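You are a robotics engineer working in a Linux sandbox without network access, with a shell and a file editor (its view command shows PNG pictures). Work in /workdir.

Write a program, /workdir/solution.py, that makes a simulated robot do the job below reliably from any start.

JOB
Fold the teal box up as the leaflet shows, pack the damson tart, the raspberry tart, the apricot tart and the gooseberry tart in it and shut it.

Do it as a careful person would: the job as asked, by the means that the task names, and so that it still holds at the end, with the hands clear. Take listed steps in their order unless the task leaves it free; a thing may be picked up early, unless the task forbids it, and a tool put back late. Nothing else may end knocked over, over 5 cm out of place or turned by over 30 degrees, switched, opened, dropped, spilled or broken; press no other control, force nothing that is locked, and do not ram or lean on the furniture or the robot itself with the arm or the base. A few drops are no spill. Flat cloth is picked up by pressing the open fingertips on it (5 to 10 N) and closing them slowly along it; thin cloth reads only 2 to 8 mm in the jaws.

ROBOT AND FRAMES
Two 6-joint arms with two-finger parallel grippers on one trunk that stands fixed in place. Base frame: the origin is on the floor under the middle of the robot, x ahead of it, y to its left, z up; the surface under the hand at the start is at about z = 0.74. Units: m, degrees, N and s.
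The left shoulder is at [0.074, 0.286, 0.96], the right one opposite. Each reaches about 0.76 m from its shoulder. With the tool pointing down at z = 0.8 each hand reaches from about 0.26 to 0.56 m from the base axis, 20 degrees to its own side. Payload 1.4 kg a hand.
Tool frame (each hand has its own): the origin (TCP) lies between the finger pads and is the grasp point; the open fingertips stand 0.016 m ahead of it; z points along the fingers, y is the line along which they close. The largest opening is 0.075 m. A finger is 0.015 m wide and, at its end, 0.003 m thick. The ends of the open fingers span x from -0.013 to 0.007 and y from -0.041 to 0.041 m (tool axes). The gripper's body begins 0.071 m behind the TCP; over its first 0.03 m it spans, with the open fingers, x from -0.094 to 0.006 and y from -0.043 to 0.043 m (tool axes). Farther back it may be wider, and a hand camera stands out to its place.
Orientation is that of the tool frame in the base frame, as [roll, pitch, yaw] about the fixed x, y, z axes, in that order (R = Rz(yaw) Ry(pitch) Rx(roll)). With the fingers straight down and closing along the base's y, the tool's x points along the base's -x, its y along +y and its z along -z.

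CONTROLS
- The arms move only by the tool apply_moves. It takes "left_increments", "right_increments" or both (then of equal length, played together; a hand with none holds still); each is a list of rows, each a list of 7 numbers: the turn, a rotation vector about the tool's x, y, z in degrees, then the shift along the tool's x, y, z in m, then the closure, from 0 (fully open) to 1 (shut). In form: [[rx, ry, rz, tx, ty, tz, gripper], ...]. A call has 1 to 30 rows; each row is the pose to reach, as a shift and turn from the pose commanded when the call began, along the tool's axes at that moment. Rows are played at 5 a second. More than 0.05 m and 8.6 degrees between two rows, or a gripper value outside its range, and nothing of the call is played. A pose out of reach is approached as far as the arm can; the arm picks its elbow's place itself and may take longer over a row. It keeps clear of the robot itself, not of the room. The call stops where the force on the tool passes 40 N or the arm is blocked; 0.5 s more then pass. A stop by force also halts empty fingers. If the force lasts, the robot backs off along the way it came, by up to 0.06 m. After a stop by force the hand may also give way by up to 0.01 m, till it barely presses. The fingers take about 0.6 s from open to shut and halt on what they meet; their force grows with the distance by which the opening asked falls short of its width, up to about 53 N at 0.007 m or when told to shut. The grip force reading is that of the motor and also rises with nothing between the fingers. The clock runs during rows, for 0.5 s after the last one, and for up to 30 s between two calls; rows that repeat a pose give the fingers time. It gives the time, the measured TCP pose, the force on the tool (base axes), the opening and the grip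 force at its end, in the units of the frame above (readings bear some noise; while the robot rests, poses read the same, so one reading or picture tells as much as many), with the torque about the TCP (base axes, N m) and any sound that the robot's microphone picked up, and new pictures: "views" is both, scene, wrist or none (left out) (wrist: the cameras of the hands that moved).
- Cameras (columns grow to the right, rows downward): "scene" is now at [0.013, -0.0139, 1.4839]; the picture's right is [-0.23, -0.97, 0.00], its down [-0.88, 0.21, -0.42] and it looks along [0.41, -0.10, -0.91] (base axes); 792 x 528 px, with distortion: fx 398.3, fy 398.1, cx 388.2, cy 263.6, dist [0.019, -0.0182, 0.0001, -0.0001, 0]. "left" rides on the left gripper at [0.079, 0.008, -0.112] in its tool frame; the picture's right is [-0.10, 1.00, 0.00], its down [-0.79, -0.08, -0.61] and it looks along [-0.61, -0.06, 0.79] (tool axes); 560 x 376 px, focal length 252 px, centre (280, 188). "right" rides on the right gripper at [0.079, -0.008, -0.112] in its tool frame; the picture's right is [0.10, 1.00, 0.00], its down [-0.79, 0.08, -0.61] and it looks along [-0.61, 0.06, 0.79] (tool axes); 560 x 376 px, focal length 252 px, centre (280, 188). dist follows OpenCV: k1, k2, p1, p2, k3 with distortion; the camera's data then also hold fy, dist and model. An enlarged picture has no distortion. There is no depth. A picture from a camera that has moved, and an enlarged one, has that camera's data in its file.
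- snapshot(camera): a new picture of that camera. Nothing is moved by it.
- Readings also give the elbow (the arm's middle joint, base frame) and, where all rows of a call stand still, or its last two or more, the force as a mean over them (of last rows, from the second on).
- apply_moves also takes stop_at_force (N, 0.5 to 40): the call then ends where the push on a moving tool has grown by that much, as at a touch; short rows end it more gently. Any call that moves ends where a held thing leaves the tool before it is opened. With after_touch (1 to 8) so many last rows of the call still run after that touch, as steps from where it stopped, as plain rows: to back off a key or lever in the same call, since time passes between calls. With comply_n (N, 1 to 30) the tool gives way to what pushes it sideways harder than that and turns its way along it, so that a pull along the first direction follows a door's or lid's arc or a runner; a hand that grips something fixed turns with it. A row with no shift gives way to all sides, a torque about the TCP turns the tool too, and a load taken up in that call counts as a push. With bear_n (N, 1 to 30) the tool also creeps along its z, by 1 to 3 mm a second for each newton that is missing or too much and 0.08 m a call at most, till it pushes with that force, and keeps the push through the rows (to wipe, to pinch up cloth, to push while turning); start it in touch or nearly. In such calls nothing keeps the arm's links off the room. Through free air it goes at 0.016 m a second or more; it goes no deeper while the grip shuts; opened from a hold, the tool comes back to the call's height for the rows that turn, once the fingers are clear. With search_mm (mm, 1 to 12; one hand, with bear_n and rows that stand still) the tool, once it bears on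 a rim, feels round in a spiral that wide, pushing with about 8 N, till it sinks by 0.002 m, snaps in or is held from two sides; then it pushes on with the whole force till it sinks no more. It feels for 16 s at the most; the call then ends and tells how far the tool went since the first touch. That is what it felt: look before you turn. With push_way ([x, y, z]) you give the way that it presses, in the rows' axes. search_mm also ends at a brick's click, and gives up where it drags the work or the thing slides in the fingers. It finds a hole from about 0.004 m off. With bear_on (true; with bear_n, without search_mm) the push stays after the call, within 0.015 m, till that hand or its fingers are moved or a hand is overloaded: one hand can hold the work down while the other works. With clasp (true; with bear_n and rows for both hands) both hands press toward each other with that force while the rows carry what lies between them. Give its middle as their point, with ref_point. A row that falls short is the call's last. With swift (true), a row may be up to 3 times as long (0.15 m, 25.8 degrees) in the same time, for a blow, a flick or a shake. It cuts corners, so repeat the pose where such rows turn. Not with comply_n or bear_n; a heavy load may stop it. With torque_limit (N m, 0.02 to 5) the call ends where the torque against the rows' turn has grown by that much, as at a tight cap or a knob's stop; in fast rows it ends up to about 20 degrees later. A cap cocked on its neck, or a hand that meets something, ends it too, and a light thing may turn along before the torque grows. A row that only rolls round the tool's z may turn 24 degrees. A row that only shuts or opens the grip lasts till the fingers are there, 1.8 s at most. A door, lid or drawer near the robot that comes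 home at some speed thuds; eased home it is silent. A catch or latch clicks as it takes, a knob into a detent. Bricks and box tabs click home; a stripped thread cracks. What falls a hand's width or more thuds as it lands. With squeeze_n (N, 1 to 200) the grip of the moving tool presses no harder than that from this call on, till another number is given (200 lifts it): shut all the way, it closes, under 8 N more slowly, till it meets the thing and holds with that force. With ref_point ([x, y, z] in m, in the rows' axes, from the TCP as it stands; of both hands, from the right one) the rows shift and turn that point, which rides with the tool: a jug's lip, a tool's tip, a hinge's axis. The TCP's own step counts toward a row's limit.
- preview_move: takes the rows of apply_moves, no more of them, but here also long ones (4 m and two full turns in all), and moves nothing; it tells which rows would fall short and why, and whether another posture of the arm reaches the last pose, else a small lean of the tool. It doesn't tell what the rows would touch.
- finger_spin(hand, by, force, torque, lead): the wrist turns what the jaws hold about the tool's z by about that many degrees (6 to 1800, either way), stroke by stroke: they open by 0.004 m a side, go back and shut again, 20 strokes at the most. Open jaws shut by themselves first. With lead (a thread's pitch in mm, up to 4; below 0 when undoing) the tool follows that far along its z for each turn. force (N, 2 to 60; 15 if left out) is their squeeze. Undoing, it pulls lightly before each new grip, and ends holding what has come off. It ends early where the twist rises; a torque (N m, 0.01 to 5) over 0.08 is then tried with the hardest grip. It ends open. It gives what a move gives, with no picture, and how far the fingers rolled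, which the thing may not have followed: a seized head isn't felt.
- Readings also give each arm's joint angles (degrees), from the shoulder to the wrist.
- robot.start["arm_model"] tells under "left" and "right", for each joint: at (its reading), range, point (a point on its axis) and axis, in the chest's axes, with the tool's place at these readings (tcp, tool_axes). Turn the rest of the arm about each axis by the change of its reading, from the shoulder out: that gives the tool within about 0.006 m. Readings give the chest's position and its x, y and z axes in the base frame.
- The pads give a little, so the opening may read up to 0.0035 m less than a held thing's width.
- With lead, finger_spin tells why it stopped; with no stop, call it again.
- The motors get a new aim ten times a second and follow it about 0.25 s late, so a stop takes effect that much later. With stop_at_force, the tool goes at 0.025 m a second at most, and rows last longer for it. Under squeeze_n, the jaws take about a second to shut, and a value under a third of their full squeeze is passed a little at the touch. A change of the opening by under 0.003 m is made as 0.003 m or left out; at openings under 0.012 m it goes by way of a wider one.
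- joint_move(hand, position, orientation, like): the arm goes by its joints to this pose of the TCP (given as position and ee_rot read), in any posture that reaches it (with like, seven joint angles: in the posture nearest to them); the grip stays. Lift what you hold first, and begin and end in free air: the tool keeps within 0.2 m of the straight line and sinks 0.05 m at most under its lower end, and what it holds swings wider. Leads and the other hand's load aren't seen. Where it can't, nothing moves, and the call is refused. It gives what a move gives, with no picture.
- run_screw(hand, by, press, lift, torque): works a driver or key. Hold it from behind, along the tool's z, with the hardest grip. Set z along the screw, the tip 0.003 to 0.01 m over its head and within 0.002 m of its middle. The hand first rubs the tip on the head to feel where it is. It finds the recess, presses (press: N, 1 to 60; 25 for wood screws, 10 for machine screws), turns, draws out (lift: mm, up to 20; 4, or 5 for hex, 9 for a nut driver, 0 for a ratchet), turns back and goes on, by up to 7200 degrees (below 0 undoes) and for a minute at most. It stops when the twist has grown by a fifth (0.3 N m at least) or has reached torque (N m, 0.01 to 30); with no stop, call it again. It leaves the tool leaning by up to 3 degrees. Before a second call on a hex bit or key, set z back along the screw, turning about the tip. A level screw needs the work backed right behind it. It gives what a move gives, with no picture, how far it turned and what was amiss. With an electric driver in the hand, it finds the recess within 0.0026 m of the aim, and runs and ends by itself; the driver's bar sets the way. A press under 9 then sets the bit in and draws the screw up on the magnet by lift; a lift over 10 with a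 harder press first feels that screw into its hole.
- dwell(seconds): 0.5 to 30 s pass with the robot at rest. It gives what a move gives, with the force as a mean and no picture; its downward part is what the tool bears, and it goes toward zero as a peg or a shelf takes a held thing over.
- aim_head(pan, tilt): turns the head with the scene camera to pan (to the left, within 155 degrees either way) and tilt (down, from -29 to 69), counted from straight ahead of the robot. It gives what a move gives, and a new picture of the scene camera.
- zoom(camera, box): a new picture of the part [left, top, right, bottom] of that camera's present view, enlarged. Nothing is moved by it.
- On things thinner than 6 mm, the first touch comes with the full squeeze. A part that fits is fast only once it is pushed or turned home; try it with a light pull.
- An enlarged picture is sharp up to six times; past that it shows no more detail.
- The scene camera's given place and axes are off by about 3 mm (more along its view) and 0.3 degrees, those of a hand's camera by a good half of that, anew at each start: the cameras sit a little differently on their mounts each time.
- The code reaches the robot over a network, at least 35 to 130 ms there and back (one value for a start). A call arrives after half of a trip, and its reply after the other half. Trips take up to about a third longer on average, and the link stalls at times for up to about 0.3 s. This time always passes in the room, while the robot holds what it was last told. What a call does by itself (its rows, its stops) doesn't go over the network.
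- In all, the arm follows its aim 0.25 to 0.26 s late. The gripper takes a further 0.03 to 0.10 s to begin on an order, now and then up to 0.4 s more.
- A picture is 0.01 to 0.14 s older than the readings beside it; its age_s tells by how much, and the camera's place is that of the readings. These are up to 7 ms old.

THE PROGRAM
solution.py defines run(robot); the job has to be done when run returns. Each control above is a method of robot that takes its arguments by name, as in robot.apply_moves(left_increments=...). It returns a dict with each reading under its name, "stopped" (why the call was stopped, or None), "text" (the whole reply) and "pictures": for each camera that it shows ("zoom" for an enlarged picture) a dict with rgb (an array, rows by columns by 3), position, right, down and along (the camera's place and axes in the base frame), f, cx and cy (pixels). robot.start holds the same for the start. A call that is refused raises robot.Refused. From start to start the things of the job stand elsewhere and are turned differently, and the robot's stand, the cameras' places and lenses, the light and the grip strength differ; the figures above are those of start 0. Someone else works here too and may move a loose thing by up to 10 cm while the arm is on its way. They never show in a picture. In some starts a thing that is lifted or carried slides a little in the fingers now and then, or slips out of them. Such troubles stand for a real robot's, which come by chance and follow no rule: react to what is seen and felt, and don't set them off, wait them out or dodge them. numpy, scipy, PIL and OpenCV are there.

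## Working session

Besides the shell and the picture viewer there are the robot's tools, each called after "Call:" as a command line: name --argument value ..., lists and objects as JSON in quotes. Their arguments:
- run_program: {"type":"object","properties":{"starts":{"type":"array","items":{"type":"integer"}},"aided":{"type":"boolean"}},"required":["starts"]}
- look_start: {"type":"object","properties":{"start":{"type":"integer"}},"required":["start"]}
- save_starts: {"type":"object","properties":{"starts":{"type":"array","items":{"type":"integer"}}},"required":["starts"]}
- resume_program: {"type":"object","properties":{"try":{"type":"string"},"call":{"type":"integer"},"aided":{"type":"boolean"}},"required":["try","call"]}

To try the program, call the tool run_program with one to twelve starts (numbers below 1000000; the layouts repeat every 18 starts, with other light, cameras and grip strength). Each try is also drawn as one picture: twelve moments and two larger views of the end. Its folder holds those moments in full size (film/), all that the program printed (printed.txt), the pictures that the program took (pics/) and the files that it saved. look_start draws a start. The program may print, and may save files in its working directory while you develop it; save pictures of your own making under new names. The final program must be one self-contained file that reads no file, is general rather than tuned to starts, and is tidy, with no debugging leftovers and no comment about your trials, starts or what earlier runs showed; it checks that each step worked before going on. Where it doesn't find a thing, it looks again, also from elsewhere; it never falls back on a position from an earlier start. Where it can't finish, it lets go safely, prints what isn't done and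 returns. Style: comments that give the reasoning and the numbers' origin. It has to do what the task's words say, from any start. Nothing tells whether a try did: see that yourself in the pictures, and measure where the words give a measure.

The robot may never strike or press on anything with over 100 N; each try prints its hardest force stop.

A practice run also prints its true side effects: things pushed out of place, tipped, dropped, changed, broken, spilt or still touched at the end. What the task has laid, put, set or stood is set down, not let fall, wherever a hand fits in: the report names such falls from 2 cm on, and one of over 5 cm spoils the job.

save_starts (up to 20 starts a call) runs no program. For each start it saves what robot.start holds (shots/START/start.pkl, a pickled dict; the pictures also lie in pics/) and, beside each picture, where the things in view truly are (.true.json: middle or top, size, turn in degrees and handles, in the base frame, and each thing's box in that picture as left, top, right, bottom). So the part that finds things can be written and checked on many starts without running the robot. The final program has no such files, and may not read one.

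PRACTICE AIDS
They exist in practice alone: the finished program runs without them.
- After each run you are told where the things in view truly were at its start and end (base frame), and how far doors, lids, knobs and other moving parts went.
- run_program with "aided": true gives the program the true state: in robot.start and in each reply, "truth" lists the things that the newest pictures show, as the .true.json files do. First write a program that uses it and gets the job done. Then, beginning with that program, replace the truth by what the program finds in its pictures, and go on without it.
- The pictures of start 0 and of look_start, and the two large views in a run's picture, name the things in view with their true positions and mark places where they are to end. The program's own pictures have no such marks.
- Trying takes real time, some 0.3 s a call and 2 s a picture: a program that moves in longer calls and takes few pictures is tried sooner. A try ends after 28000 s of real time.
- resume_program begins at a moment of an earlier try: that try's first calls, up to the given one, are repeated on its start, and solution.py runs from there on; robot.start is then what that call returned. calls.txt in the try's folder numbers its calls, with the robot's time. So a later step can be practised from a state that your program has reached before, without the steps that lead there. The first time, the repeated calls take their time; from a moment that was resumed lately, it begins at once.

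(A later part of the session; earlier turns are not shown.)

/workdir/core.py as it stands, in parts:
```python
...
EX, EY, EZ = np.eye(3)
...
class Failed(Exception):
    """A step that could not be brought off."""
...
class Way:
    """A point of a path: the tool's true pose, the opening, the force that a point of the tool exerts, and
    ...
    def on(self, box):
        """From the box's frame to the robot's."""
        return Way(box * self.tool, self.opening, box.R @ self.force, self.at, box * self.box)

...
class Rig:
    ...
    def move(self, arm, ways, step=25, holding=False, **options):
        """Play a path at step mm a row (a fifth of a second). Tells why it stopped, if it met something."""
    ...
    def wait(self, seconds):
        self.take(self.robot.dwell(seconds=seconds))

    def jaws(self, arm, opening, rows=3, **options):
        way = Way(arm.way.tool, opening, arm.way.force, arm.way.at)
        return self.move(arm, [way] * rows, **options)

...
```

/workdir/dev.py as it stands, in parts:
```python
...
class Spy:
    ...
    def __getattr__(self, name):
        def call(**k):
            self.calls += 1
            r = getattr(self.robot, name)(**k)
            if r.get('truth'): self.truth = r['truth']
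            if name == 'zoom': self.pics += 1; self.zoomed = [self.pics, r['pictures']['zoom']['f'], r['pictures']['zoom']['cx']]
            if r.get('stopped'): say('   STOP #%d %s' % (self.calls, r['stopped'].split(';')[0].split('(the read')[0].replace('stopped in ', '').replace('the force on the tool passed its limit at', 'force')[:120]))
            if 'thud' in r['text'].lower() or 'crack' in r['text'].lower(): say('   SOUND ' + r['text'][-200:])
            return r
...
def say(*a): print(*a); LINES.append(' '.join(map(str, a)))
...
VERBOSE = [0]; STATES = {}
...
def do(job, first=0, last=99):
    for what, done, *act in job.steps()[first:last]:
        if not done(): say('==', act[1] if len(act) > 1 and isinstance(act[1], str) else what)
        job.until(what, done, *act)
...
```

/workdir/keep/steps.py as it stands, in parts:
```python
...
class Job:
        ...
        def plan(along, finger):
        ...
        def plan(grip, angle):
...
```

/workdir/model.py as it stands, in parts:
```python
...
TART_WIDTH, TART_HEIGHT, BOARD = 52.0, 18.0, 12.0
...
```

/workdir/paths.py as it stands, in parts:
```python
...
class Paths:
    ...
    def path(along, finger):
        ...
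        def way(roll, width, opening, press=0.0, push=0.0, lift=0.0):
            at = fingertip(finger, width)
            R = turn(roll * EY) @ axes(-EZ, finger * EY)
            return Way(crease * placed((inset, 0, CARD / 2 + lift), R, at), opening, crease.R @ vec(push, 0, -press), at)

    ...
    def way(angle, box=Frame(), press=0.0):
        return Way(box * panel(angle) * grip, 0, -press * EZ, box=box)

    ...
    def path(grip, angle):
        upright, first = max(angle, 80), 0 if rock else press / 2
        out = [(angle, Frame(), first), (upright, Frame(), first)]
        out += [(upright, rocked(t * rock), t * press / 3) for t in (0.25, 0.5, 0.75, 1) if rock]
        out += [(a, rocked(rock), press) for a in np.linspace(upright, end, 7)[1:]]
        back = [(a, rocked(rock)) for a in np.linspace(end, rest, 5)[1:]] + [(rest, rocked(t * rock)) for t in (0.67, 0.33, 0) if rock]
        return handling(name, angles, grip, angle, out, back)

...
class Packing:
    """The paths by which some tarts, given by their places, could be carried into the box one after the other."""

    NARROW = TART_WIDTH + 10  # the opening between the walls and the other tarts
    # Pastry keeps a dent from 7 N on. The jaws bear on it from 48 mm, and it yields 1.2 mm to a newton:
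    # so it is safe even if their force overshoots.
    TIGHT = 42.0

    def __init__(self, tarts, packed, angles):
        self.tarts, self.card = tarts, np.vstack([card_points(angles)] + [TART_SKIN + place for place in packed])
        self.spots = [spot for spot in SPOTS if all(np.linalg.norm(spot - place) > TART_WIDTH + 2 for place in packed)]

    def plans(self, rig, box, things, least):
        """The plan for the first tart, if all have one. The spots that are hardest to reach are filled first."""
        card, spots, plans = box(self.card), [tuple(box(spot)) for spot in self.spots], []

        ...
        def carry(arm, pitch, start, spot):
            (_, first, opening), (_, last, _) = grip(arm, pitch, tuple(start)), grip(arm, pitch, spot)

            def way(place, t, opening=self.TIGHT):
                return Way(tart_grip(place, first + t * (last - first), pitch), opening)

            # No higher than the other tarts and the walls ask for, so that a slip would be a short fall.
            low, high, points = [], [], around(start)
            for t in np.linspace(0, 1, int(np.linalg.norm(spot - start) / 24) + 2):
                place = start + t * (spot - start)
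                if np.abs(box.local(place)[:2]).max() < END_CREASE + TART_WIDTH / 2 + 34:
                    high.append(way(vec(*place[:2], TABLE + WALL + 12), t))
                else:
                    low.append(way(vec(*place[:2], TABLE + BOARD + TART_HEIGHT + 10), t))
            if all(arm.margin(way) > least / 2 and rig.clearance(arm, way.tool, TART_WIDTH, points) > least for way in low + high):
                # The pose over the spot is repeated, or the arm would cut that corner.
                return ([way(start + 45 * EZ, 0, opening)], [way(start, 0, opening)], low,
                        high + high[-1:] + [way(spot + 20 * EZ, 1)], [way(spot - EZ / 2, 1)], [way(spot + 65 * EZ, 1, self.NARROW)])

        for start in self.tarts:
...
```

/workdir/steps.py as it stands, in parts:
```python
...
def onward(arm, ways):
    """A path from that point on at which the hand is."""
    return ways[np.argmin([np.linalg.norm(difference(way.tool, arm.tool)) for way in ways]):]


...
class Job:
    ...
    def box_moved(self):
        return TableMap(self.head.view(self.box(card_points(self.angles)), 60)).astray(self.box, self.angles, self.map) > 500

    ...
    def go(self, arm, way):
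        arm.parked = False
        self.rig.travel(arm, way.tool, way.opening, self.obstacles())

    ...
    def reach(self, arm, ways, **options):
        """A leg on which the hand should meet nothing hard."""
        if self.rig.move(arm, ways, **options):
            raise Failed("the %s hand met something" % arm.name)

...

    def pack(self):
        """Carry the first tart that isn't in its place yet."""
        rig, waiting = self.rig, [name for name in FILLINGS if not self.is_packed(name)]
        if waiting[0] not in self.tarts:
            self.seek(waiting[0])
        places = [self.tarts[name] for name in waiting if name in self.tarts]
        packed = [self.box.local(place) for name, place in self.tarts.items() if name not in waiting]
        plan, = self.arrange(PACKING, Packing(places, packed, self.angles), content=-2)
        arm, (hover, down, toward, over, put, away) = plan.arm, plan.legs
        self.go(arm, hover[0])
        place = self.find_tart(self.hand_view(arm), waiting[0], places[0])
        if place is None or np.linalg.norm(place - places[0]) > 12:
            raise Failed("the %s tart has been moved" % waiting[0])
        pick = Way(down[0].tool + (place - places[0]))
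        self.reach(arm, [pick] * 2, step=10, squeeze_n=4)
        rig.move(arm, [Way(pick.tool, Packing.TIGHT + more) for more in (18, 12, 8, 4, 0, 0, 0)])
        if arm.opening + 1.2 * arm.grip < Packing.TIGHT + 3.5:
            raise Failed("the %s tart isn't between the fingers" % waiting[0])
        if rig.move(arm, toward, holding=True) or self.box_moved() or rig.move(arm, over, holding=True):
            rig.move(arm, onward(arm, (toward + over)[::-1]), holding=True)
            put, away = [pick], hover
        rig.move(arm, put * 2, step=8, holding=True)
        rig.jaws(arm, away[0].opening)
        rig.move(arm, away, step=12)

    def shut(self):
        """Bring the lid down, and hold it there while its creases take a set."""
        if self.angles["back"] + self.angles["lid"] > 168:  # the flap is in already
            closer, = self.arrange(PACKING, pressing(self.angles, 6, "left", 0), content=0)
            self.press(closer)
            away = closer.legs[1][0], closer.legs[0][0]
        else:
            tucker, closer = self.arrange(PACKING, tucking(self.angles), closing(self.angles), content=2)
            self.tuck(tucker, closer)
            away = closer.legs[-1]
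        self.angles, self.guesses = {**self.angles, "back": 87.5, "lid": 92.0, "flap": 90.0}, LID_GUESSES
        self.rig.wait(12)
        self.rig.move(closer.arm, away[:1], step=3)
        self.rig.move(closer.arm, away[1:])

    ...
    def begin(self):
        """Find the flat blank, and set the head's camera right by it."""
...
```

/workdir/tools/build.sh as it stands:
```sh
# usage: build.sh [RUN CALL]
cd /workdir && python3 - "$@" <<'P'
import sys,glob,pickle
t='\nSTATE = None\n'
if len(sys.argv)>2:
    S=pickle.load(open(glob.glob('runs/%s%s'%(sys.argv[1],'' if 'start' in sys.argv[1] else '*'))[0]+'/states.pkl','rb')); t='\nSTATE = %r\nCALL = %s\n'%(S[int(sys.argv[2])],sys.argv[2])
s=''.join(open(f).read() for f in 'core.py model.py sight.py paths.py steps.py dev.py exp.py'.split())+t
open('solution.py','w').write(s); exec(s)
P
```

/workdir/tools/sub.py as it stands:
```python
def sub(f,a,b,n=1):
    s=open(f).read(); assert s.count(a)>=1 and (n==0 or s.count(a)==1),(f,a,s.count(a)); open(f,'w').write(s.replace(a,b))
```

```bash
cd /workdir; ls runs/089_start115/pics | sed -n 1,200p | grep -v json | tr '\n' ' '; cat tools/mont.py; ls runs/089_start115
```

```text
000_left.png 000_right.png 000_scene.png 008_scene.png 009_zoom.png 010_zoom.png 011_zoom.png 012_zoom.png 016_zoom.png 019_zoom.png 023_zoom.png 027_zoom.png 031_zoom.png 036_zoom.png 040_zoom.png 043_zoom.png 047_zoom.png 050_zoom.png 054_zoom.png 058_zoom.png 063_zoom.png 064_zoom.png 067_zoom.png 068_zoom.png 073_zoom.png 077_zoom.png 080_zoom.png 084_zoom.png 087_zoom.png 091_zoom.png 094_zoom.png 098_zoom.png 101_zoom.png 105_zoom.png 108_zoom.png 112_zoom.png 117_zoom.png 118_zoom.png 121_zoom.png 122_zoom.png 126_zoom.png 134_zoom.png 135_zoom.png 139_zoom.png 151_zoom.png 152_zoom.png 156_zoom.png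 169_zoom.png 170_zoom.png 174_zoom.png 186_zoom.png 187_zoom.png 191_zoom.png 204_zoom.png 205_zoom.png 209_zoom.png 219_zoom.png 220_zoom.png 223_zoom.png 235_zoom.png 236_zoom.png 239_zoom.png 251_zoom.png 252_zoom.png 254_zoom.png 266_zoom.png 267_zoom.png 271_zoom.png 282_zoom.png 283_zoom.png 287_zoom.png 300_zoom.png 301_zoom.png 304_zoom.png 316_zoom.png 317_zoom.png 320_zoom.png 333_zoom.png 334_zoom.png 336_zoom.png 372_zoom.png 373_zoom.png 375_zoom.png 407_zoom.png 408_zoom.png 410_zoom.png 441_zoom.png 442_zoom.png 445_zoom.png 476_zoom.png 477_zoom.png 479_zoom.png 510_zoom.png 511_zoom.png 514_zoom.png 546_zoom.png 547_zoom.png 549_zoom.png 580_zoom.png 581_zoom.png import sys,cv2,glob,numpy as np
# usage: mont.py run pattern cols [width] [first] [last]
run=sorted(glob.glob('runs/'+sys.argv[1]+'*'))[-1]
fs=sorted(sum([glob.glob(run+'/pics/*'+p+'.png') for p in sys.argv[2].split(',')],[])); cols=int(sys.argv[3]); w=int(sys.argv[4]) if len(sys.argv)>4 else 792
if len(sys.argv)>5: fs=fs[int(sys.argv[5]):(int(sys.argv[6]) if len(sys.argv)>6 else None)]
ims=[]
for f in fs:
    im=cv2.resize(cv2.imread(f),(w,w*2//3),interpolation=cv2.INTER_AREA); im=(255*(im/255.)**0.7).astype(np.uint8)
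    cv2.putText(im,f.split('/')[-1][:-4],(3,14),0,0.5,(0,255,255),1); ims.append(im)
while len(ims)%cols: ims.append(0*ims[0])
cv2.imwrite('/tmp/a.png',np.vstack([np.hstack(ims[i:i+cols]) for i in range(0,len(ims),cols)]))
calls.txt
film
film.png
pics
printed.txt
solution.py
Run 057/058 (start 25): fingertip drag works (lag 34mm). Pinch with g12 failed to yield crease, g16 ok -> try lateral push ff. Hand-cam probe: tip x exact under load (readings show -10), real tip ~1.7mm lower than TIP.
tools/build.sh [RUN CALL] embeds state for resume; tools/p.sh prints last run.
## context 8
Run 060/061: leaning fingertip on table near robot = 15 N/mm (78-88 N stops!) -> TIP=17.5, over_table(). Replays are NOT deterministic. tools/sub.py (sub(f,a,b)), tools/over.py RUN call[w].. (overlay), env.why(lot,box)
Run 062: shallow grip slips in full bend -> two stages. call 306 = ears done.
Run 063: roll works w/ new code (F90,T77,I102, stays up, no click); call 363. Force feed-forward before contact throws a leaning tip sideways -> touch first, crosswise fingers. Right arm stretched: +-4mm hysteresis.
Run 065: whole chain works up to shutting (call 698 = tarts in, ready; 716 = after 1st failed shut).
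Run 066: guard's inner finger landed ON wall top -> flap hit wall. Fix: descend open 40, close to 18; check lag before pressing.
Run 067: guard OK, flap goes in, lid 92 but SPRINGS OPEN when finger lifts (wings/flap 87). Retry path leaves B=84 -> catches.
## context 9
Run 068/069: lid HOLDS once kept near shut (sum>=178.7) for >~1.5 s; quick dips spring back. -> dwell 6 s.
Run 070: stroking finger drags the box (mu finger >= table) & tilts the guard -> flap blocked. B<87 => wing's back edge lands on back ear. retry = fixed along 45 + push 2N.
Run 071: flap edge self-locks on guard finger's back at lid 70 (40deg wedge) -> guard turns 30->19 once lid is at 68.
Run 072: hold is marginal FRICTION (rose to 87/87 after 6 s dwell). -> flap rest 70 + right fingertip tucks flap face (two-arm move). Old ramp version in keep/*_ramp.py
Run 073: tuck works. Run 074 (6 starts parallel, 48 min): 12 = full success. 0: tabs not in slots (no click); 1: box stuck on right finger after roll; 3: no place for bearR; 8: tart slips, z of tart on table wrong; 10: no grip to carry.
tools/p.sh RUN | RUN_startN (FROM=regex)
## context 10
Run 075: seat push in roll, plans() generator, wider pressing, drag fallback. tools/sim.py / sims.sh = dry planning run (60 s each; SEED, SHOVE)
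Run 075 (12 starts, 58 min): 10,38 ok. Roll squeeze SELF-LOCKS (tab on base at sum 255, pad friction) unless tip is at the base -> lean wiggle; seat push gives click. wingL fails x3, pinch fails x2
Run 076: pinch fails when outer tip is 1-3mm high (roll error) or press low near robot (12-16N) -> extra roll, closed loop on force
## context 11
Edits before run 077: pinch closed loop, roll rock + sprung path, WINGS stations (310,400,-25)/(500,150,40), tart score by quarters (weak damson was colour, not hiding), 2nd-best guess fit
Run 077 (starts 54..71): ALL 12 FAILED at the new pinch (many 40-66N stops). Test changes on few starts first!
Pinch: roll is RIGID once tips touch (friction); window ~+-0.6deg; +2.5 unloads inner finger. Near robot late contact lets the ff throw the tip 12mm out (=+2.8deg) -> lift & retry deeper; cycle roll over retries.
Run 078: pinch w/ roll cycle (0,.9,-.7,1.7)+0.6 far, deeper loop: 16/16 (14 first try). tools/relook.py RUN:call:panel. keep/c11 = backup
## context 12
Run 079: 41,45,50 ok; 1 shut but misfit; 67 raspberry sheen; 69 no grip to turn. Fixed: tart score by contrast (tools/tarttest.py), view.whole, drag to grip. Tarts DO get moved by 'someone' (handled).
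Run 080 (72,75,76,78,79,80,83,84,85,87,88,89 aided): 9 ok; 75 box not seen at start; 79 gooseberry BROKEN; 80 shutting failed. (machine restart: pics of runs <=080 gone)
Run 081: head cam can be 9mm off -> level first. Tart soft: 45mm at 3N, 41 at 6N, no break by grip; closed fingers pressing on it break it.
Run 082 (resume 080_start80@728): shut held; but lid lags 3-5deg, tucker lags 3.4mm -> flap only 91-101 (marginal). -> push ff 2.5N +2mm; retry slides out to along 85; check after home
## context 13
Run 083: a flap that lands on the wall gets spread (rest 55, 39); then the tuck push only slides the box back (friction-limited). Need F>93 as the edge passes the wall.
Run 084: harder tuck only slides the box (slips at F~100). Lid lag = box pushed 6mm forward. -> left hand opens, 2nd finger is backstop. keep/c13 = before that
Run 085: spanning tuck works (F112-120, box unmoved)
Run 086: spoiled tuck is detected (lag 7), retry works. exp in keep/exp_shut.py
Run 087: tart breaks at 33mm/11N+, not at 38.5/7N nor by push-down -> jaws limited to 42mm. begin() ok on 75
tools/final.sh builds the final file
Run 088 FINAL file unaided (keep/final1), starts 90-100,104: 12/12 say done. 91: apricot slipped, fell 4cm into place; 96 slip; 40N stops in 90,97,98
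after 088: box check before the wall, no pause high up, squeeze 4
```

```bash
cd /workdir
python3 - <<'E'
import cv2,numpy as np
fs=['317','334','373','408','442','477']
ims=[]
for f in fs:
    im=cv2.imread('runs/089_start115/pics/%s_zoom.png'%f); im=cv2.resize(im,(720,480),interpolation=cv2.INTER_AREA); im=(255*(im/255.)**0.7).astype(np.uint8)
    cv2.putText(im,f,(3,14),0,0.5,(0,255,255),1); ims.append(im)
cv2.imwrite('/tmp/a.png',np.vstack([np.hstack(ims[i:i+2]) for i in range(0,6,2)]))
E
```

```text
(no output)
```

View /tmp/a.png

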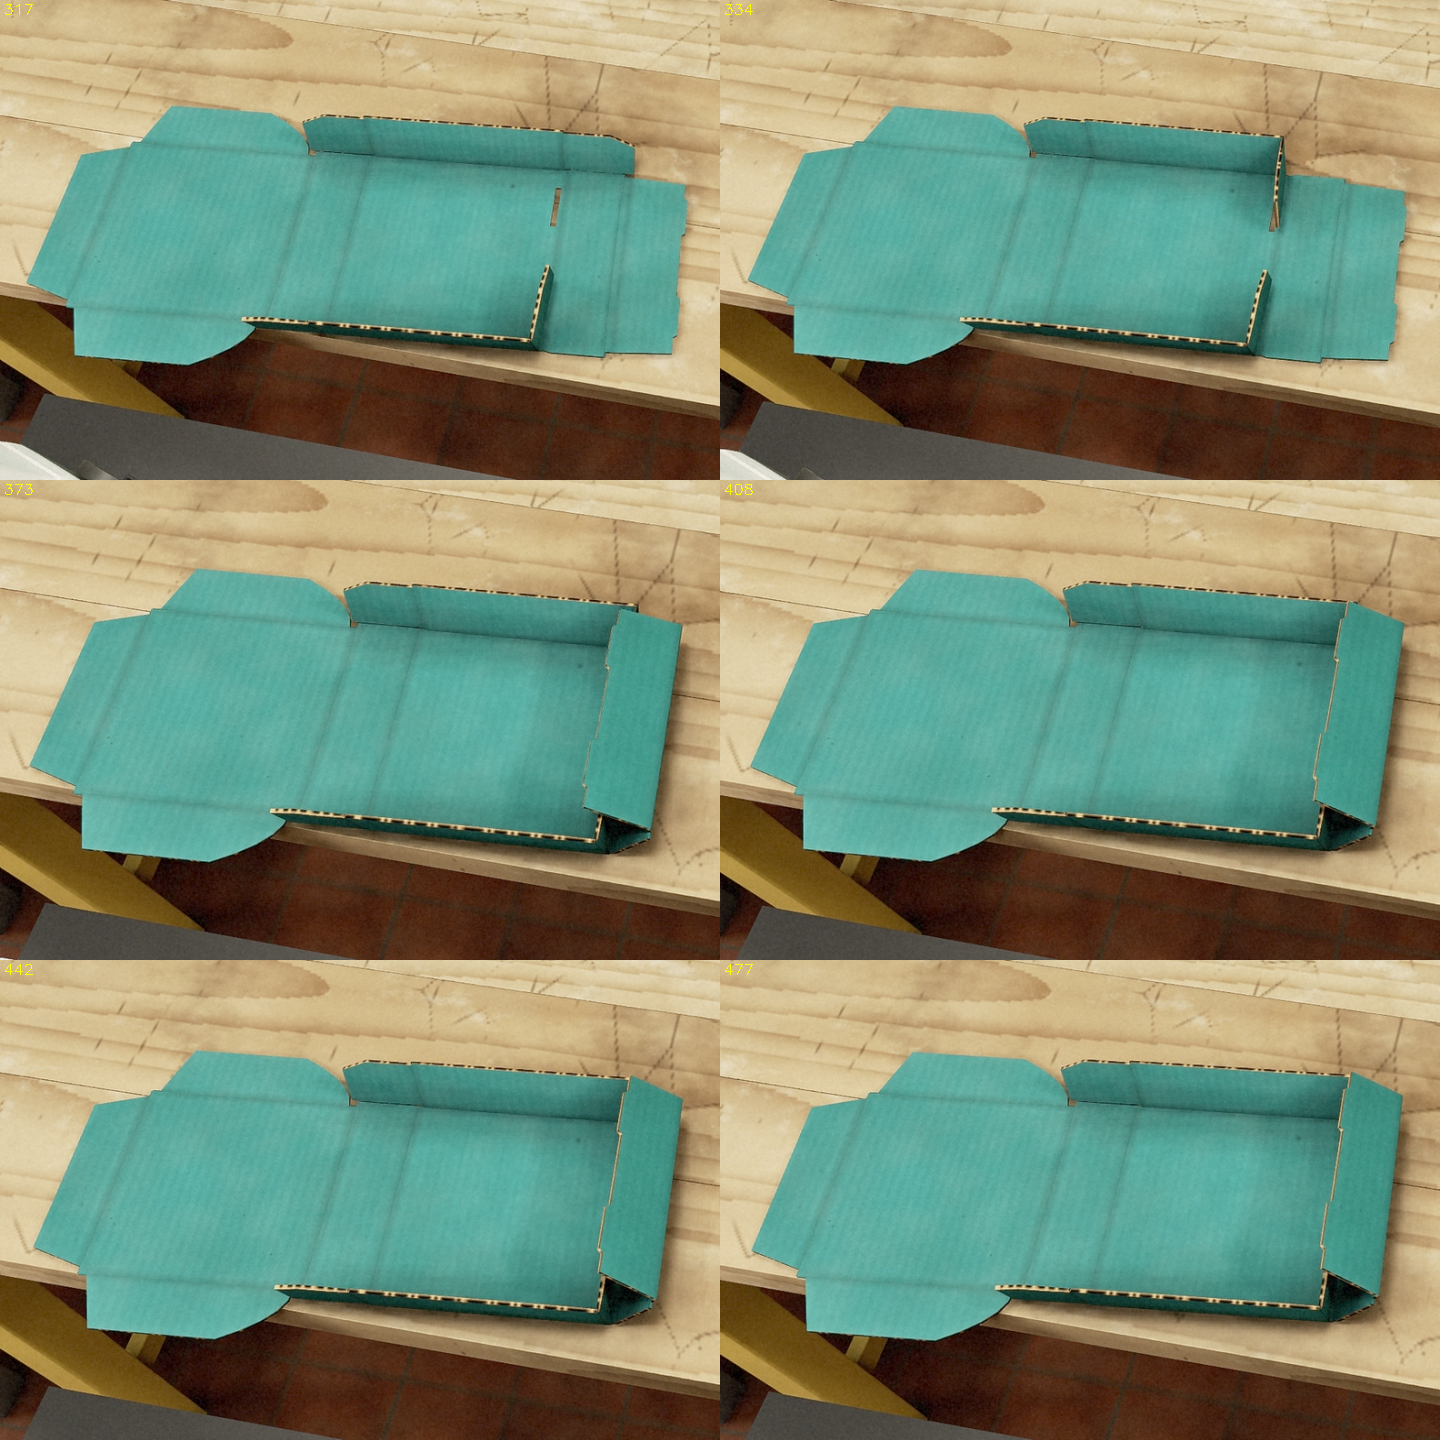

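```bash
cd /workdir; cat tools/sub.py; python3 - <<'E'
import sys; sys.path.insert(0,'tools')
from sub import sub
sub('paths.py','''    # Pastry keeps a dent from 7 N on. The jaws bear on it from 48 mm, and it yields 1.2 mm to a newton:
    # so it is safe even if their force overshoots.
    TIGHT = 42.0
''','')
sub('paths.py','def way(place, t, opening=self.TIGHT):','def way(place, t, opening=None):')
sub('paths.py','''                # The pose over the spot is repeated, or the arm would cut that corner.
                return ([way(start + 45 * EZ, 0, opening)], [way(start, 0, opening)], low,
                        high + high[-1:] + [way(spot + 20 * EZ, 1)], [way(spot - EZ / 2, 1)], [way(spot + 65 * EZ, 1, self.NARROW)])
''','''                # The pose over the spot is repeated, or the arm would cut that corner.
                return ([way(start + 45 * EZ, 0, opening)], [way(start, 0)], low, high + high[-1:],
                        [way(spot - EZ / 2, 1)], [way(spot + 65 * EZ, 1, self.NARROW)])
''')
sub('steps.py','''    def pack(self):
''','''    def grip_readings(self, arm, count):
        """Empty jaws read 0.1 N, give or take as much; on a tart the readings scatter by 0.45 N."""
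        for _ in range(count):
            self.rig.wait(0.5)
            yield arm.grip

    def take_tart(self, arm):
        """Close on a tart until it pushes back with about 1 N, four times its weight. Tells whether it is there.

        Told a force, the jaws overshoot on pastry, so they are told ever smaller widths instead: the pads bear from
        about 49 mm on. They make no step under 3 mm, so they come to each width from a wider one.
        """
        self.rig.move(arm, [Way(arm.way.tool, TART_WIDTH + more) for more in (13, 9, 5) if TART_WIDTH + more < arm.way.opening])
        for width in np.arange(49.4, 45.5, -0.7):
            self.rig.move(arm, [Way(arm.way.tool, width + more) for more in (3.5, 0)])
            if sum(self.grip_readings(arm, 4)) / 4 > 0.85:
                return True
        return False

    def pack(self):
''')
sub('steps.py','''        arm, (hover, down, toward, over, put, away) = plan.arm, plan.legs
        self.go(arm, hover[0])
''','''        arm, ((hover,), (pick,), toward, over, (put,), (away,)) = plan.arm, plan.legs
        self.go(arm, hover)
''')
a=open('steps.py').read(); i=a.index("        pick = Way(down[0].tool"); j=a.index("    def shut(self)")
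a=a[:i]+'''        pick = Way(pick.tool + (place - places[0]))
        self.reach(arm, [pick] * 2, step=10, squeeze_n=200)
        if not self.take_tart(arm):
            raise Failed("the %s tart isn't between the fingers" % waiting[0])
        if rig.move(arm, toward) or self.box_moved() or rig.move(arm, over):
            rig.move(arm, onward(arm, (toward + over)[::-1]))
            put, away = pick, hover
        # The robot takes so light a hold for a lost one now and then. So it is checked here, where the
        # fingertips are still above a tart that has fallen, and one that hasn't would have no way to fall.
        rig.move(arm, [Way(put.tool + (TART_HEIGHT - 1) * EZ)], step=12)
        if not any(reading > 0.5 for reading in self.grip_readings(arm, 10)):
            raise Failed("the %s tart has slipped out" % waiting[0])
        rig.move(arm, [put] * 2, step=8)
        rig.jaws(arm, away.opening)
        rig.move(arm, [away], step=12)

'''+a[j:]
open('steps.py','w').write(a)
sub('dev.py',""".replace('the force on the tool passed its limit at', 'force')[:120]))""",""".replace('the force on the tool passed its limit at', 'force')[:50]) + ' o%.1f/%.1f g%.1f/%.1f' % (r['left_opening'] * 1000, r['right_opening'] * 1000, r['left_gripper_force'], r['right_gripper_force']))""")
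E
cat > exp.py <<'E'
def trace(job):
    roll, take = job.roll_front, job.take_tart
    def rolled():
        VERBOSE[0] = 1
        try: roll()
        finally: VERBOSE[0] = 0
    def took(arm):
        r = take(arm); say('  took %s w%.1f o%.1f' % (r, arm.way.opening, arm.opening)); return r
    job.roll_front, job.take_tart = rolled, took
def main(job):
    trace(job); job.begin(); do(job)
E
cp exp.py keep/exp_whole2.py; sh tools/build.sh; grep -n "truth" dev.py | head; cat tools/p.sh
```

```text
def sub(f,a,b,n=1):
    s=open(f).read(); assert s.count(a)>=1 and (n==0 or s.count(a)==1),(f,a,s.count(a)); open(f,'w').write(s.replace(a,b))
11:    """counts the calls and keeps the newest truth"""
12:    def __init__(self, robot): self.robot, self.calls, self.truth, self.pics = robot, 0, robot.start.get('truth', []), 0; self.start, self.Refused = robot.start, robot.Refused
19:            if r.get('truth'): self.truth = r['truth']
28:def truth(job):
29:    things = job.rig.robot.truth
75:        del SCORE[:]; look(); box, T, tarts = truth(job); save(job)
94:            w = arm.way; at = job.box.local(arm.tool(w.at)); e = at - job.box.local(w.tool(w.at)); old = dict(TRUE); T = truth(job)[1]
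120:    print('      ', ' '.join('%s=%.0f' % (NAMES[t['name'][9:]], t['now']) for t in job.rig.robot.truth if 'now' in t and NAMES[t['name'][9:]] in family('back')))
# printed text of the newest run (or of runs/$1*), one line a step; FROM=regex starts at that step
for n in ${@:-$(ls /workdir/runs | tail -1 | cut -c1-3)}; do for d in /workdir/runs/${n}*/; do case $n in *start*) [ $(basename $d) = $n ] || continue;; esac; echo "--- $(basename $d)"; sed '/^END calls/q' $d/printed.txt | grep -v '^$' | python3 -c "
import sys,re,os
out=''
for l in sys.stdin:
    l=l.rstrip()[:200]; l=re.sub(r'^(raising|turning|rolling|loosening|folding|packing|shutting|learning) the [a-z ]*: ','!! ',l); out+=('\n'+l) if l.startswith(('==','    ','END','FAILED','Trace')) else ' '+l.strip()
out=re.sub(r'== (packing the|rolling the|raising the|learning the|shutting the) (\w+)( tart| wall over| wall| arm)?',r'== \2',out).replace('== ','')
m=re.search('^'+os.environ.get('FROM','sideL'),out,re.M); print(out[m.start() if m else 0:])"; done; done
```

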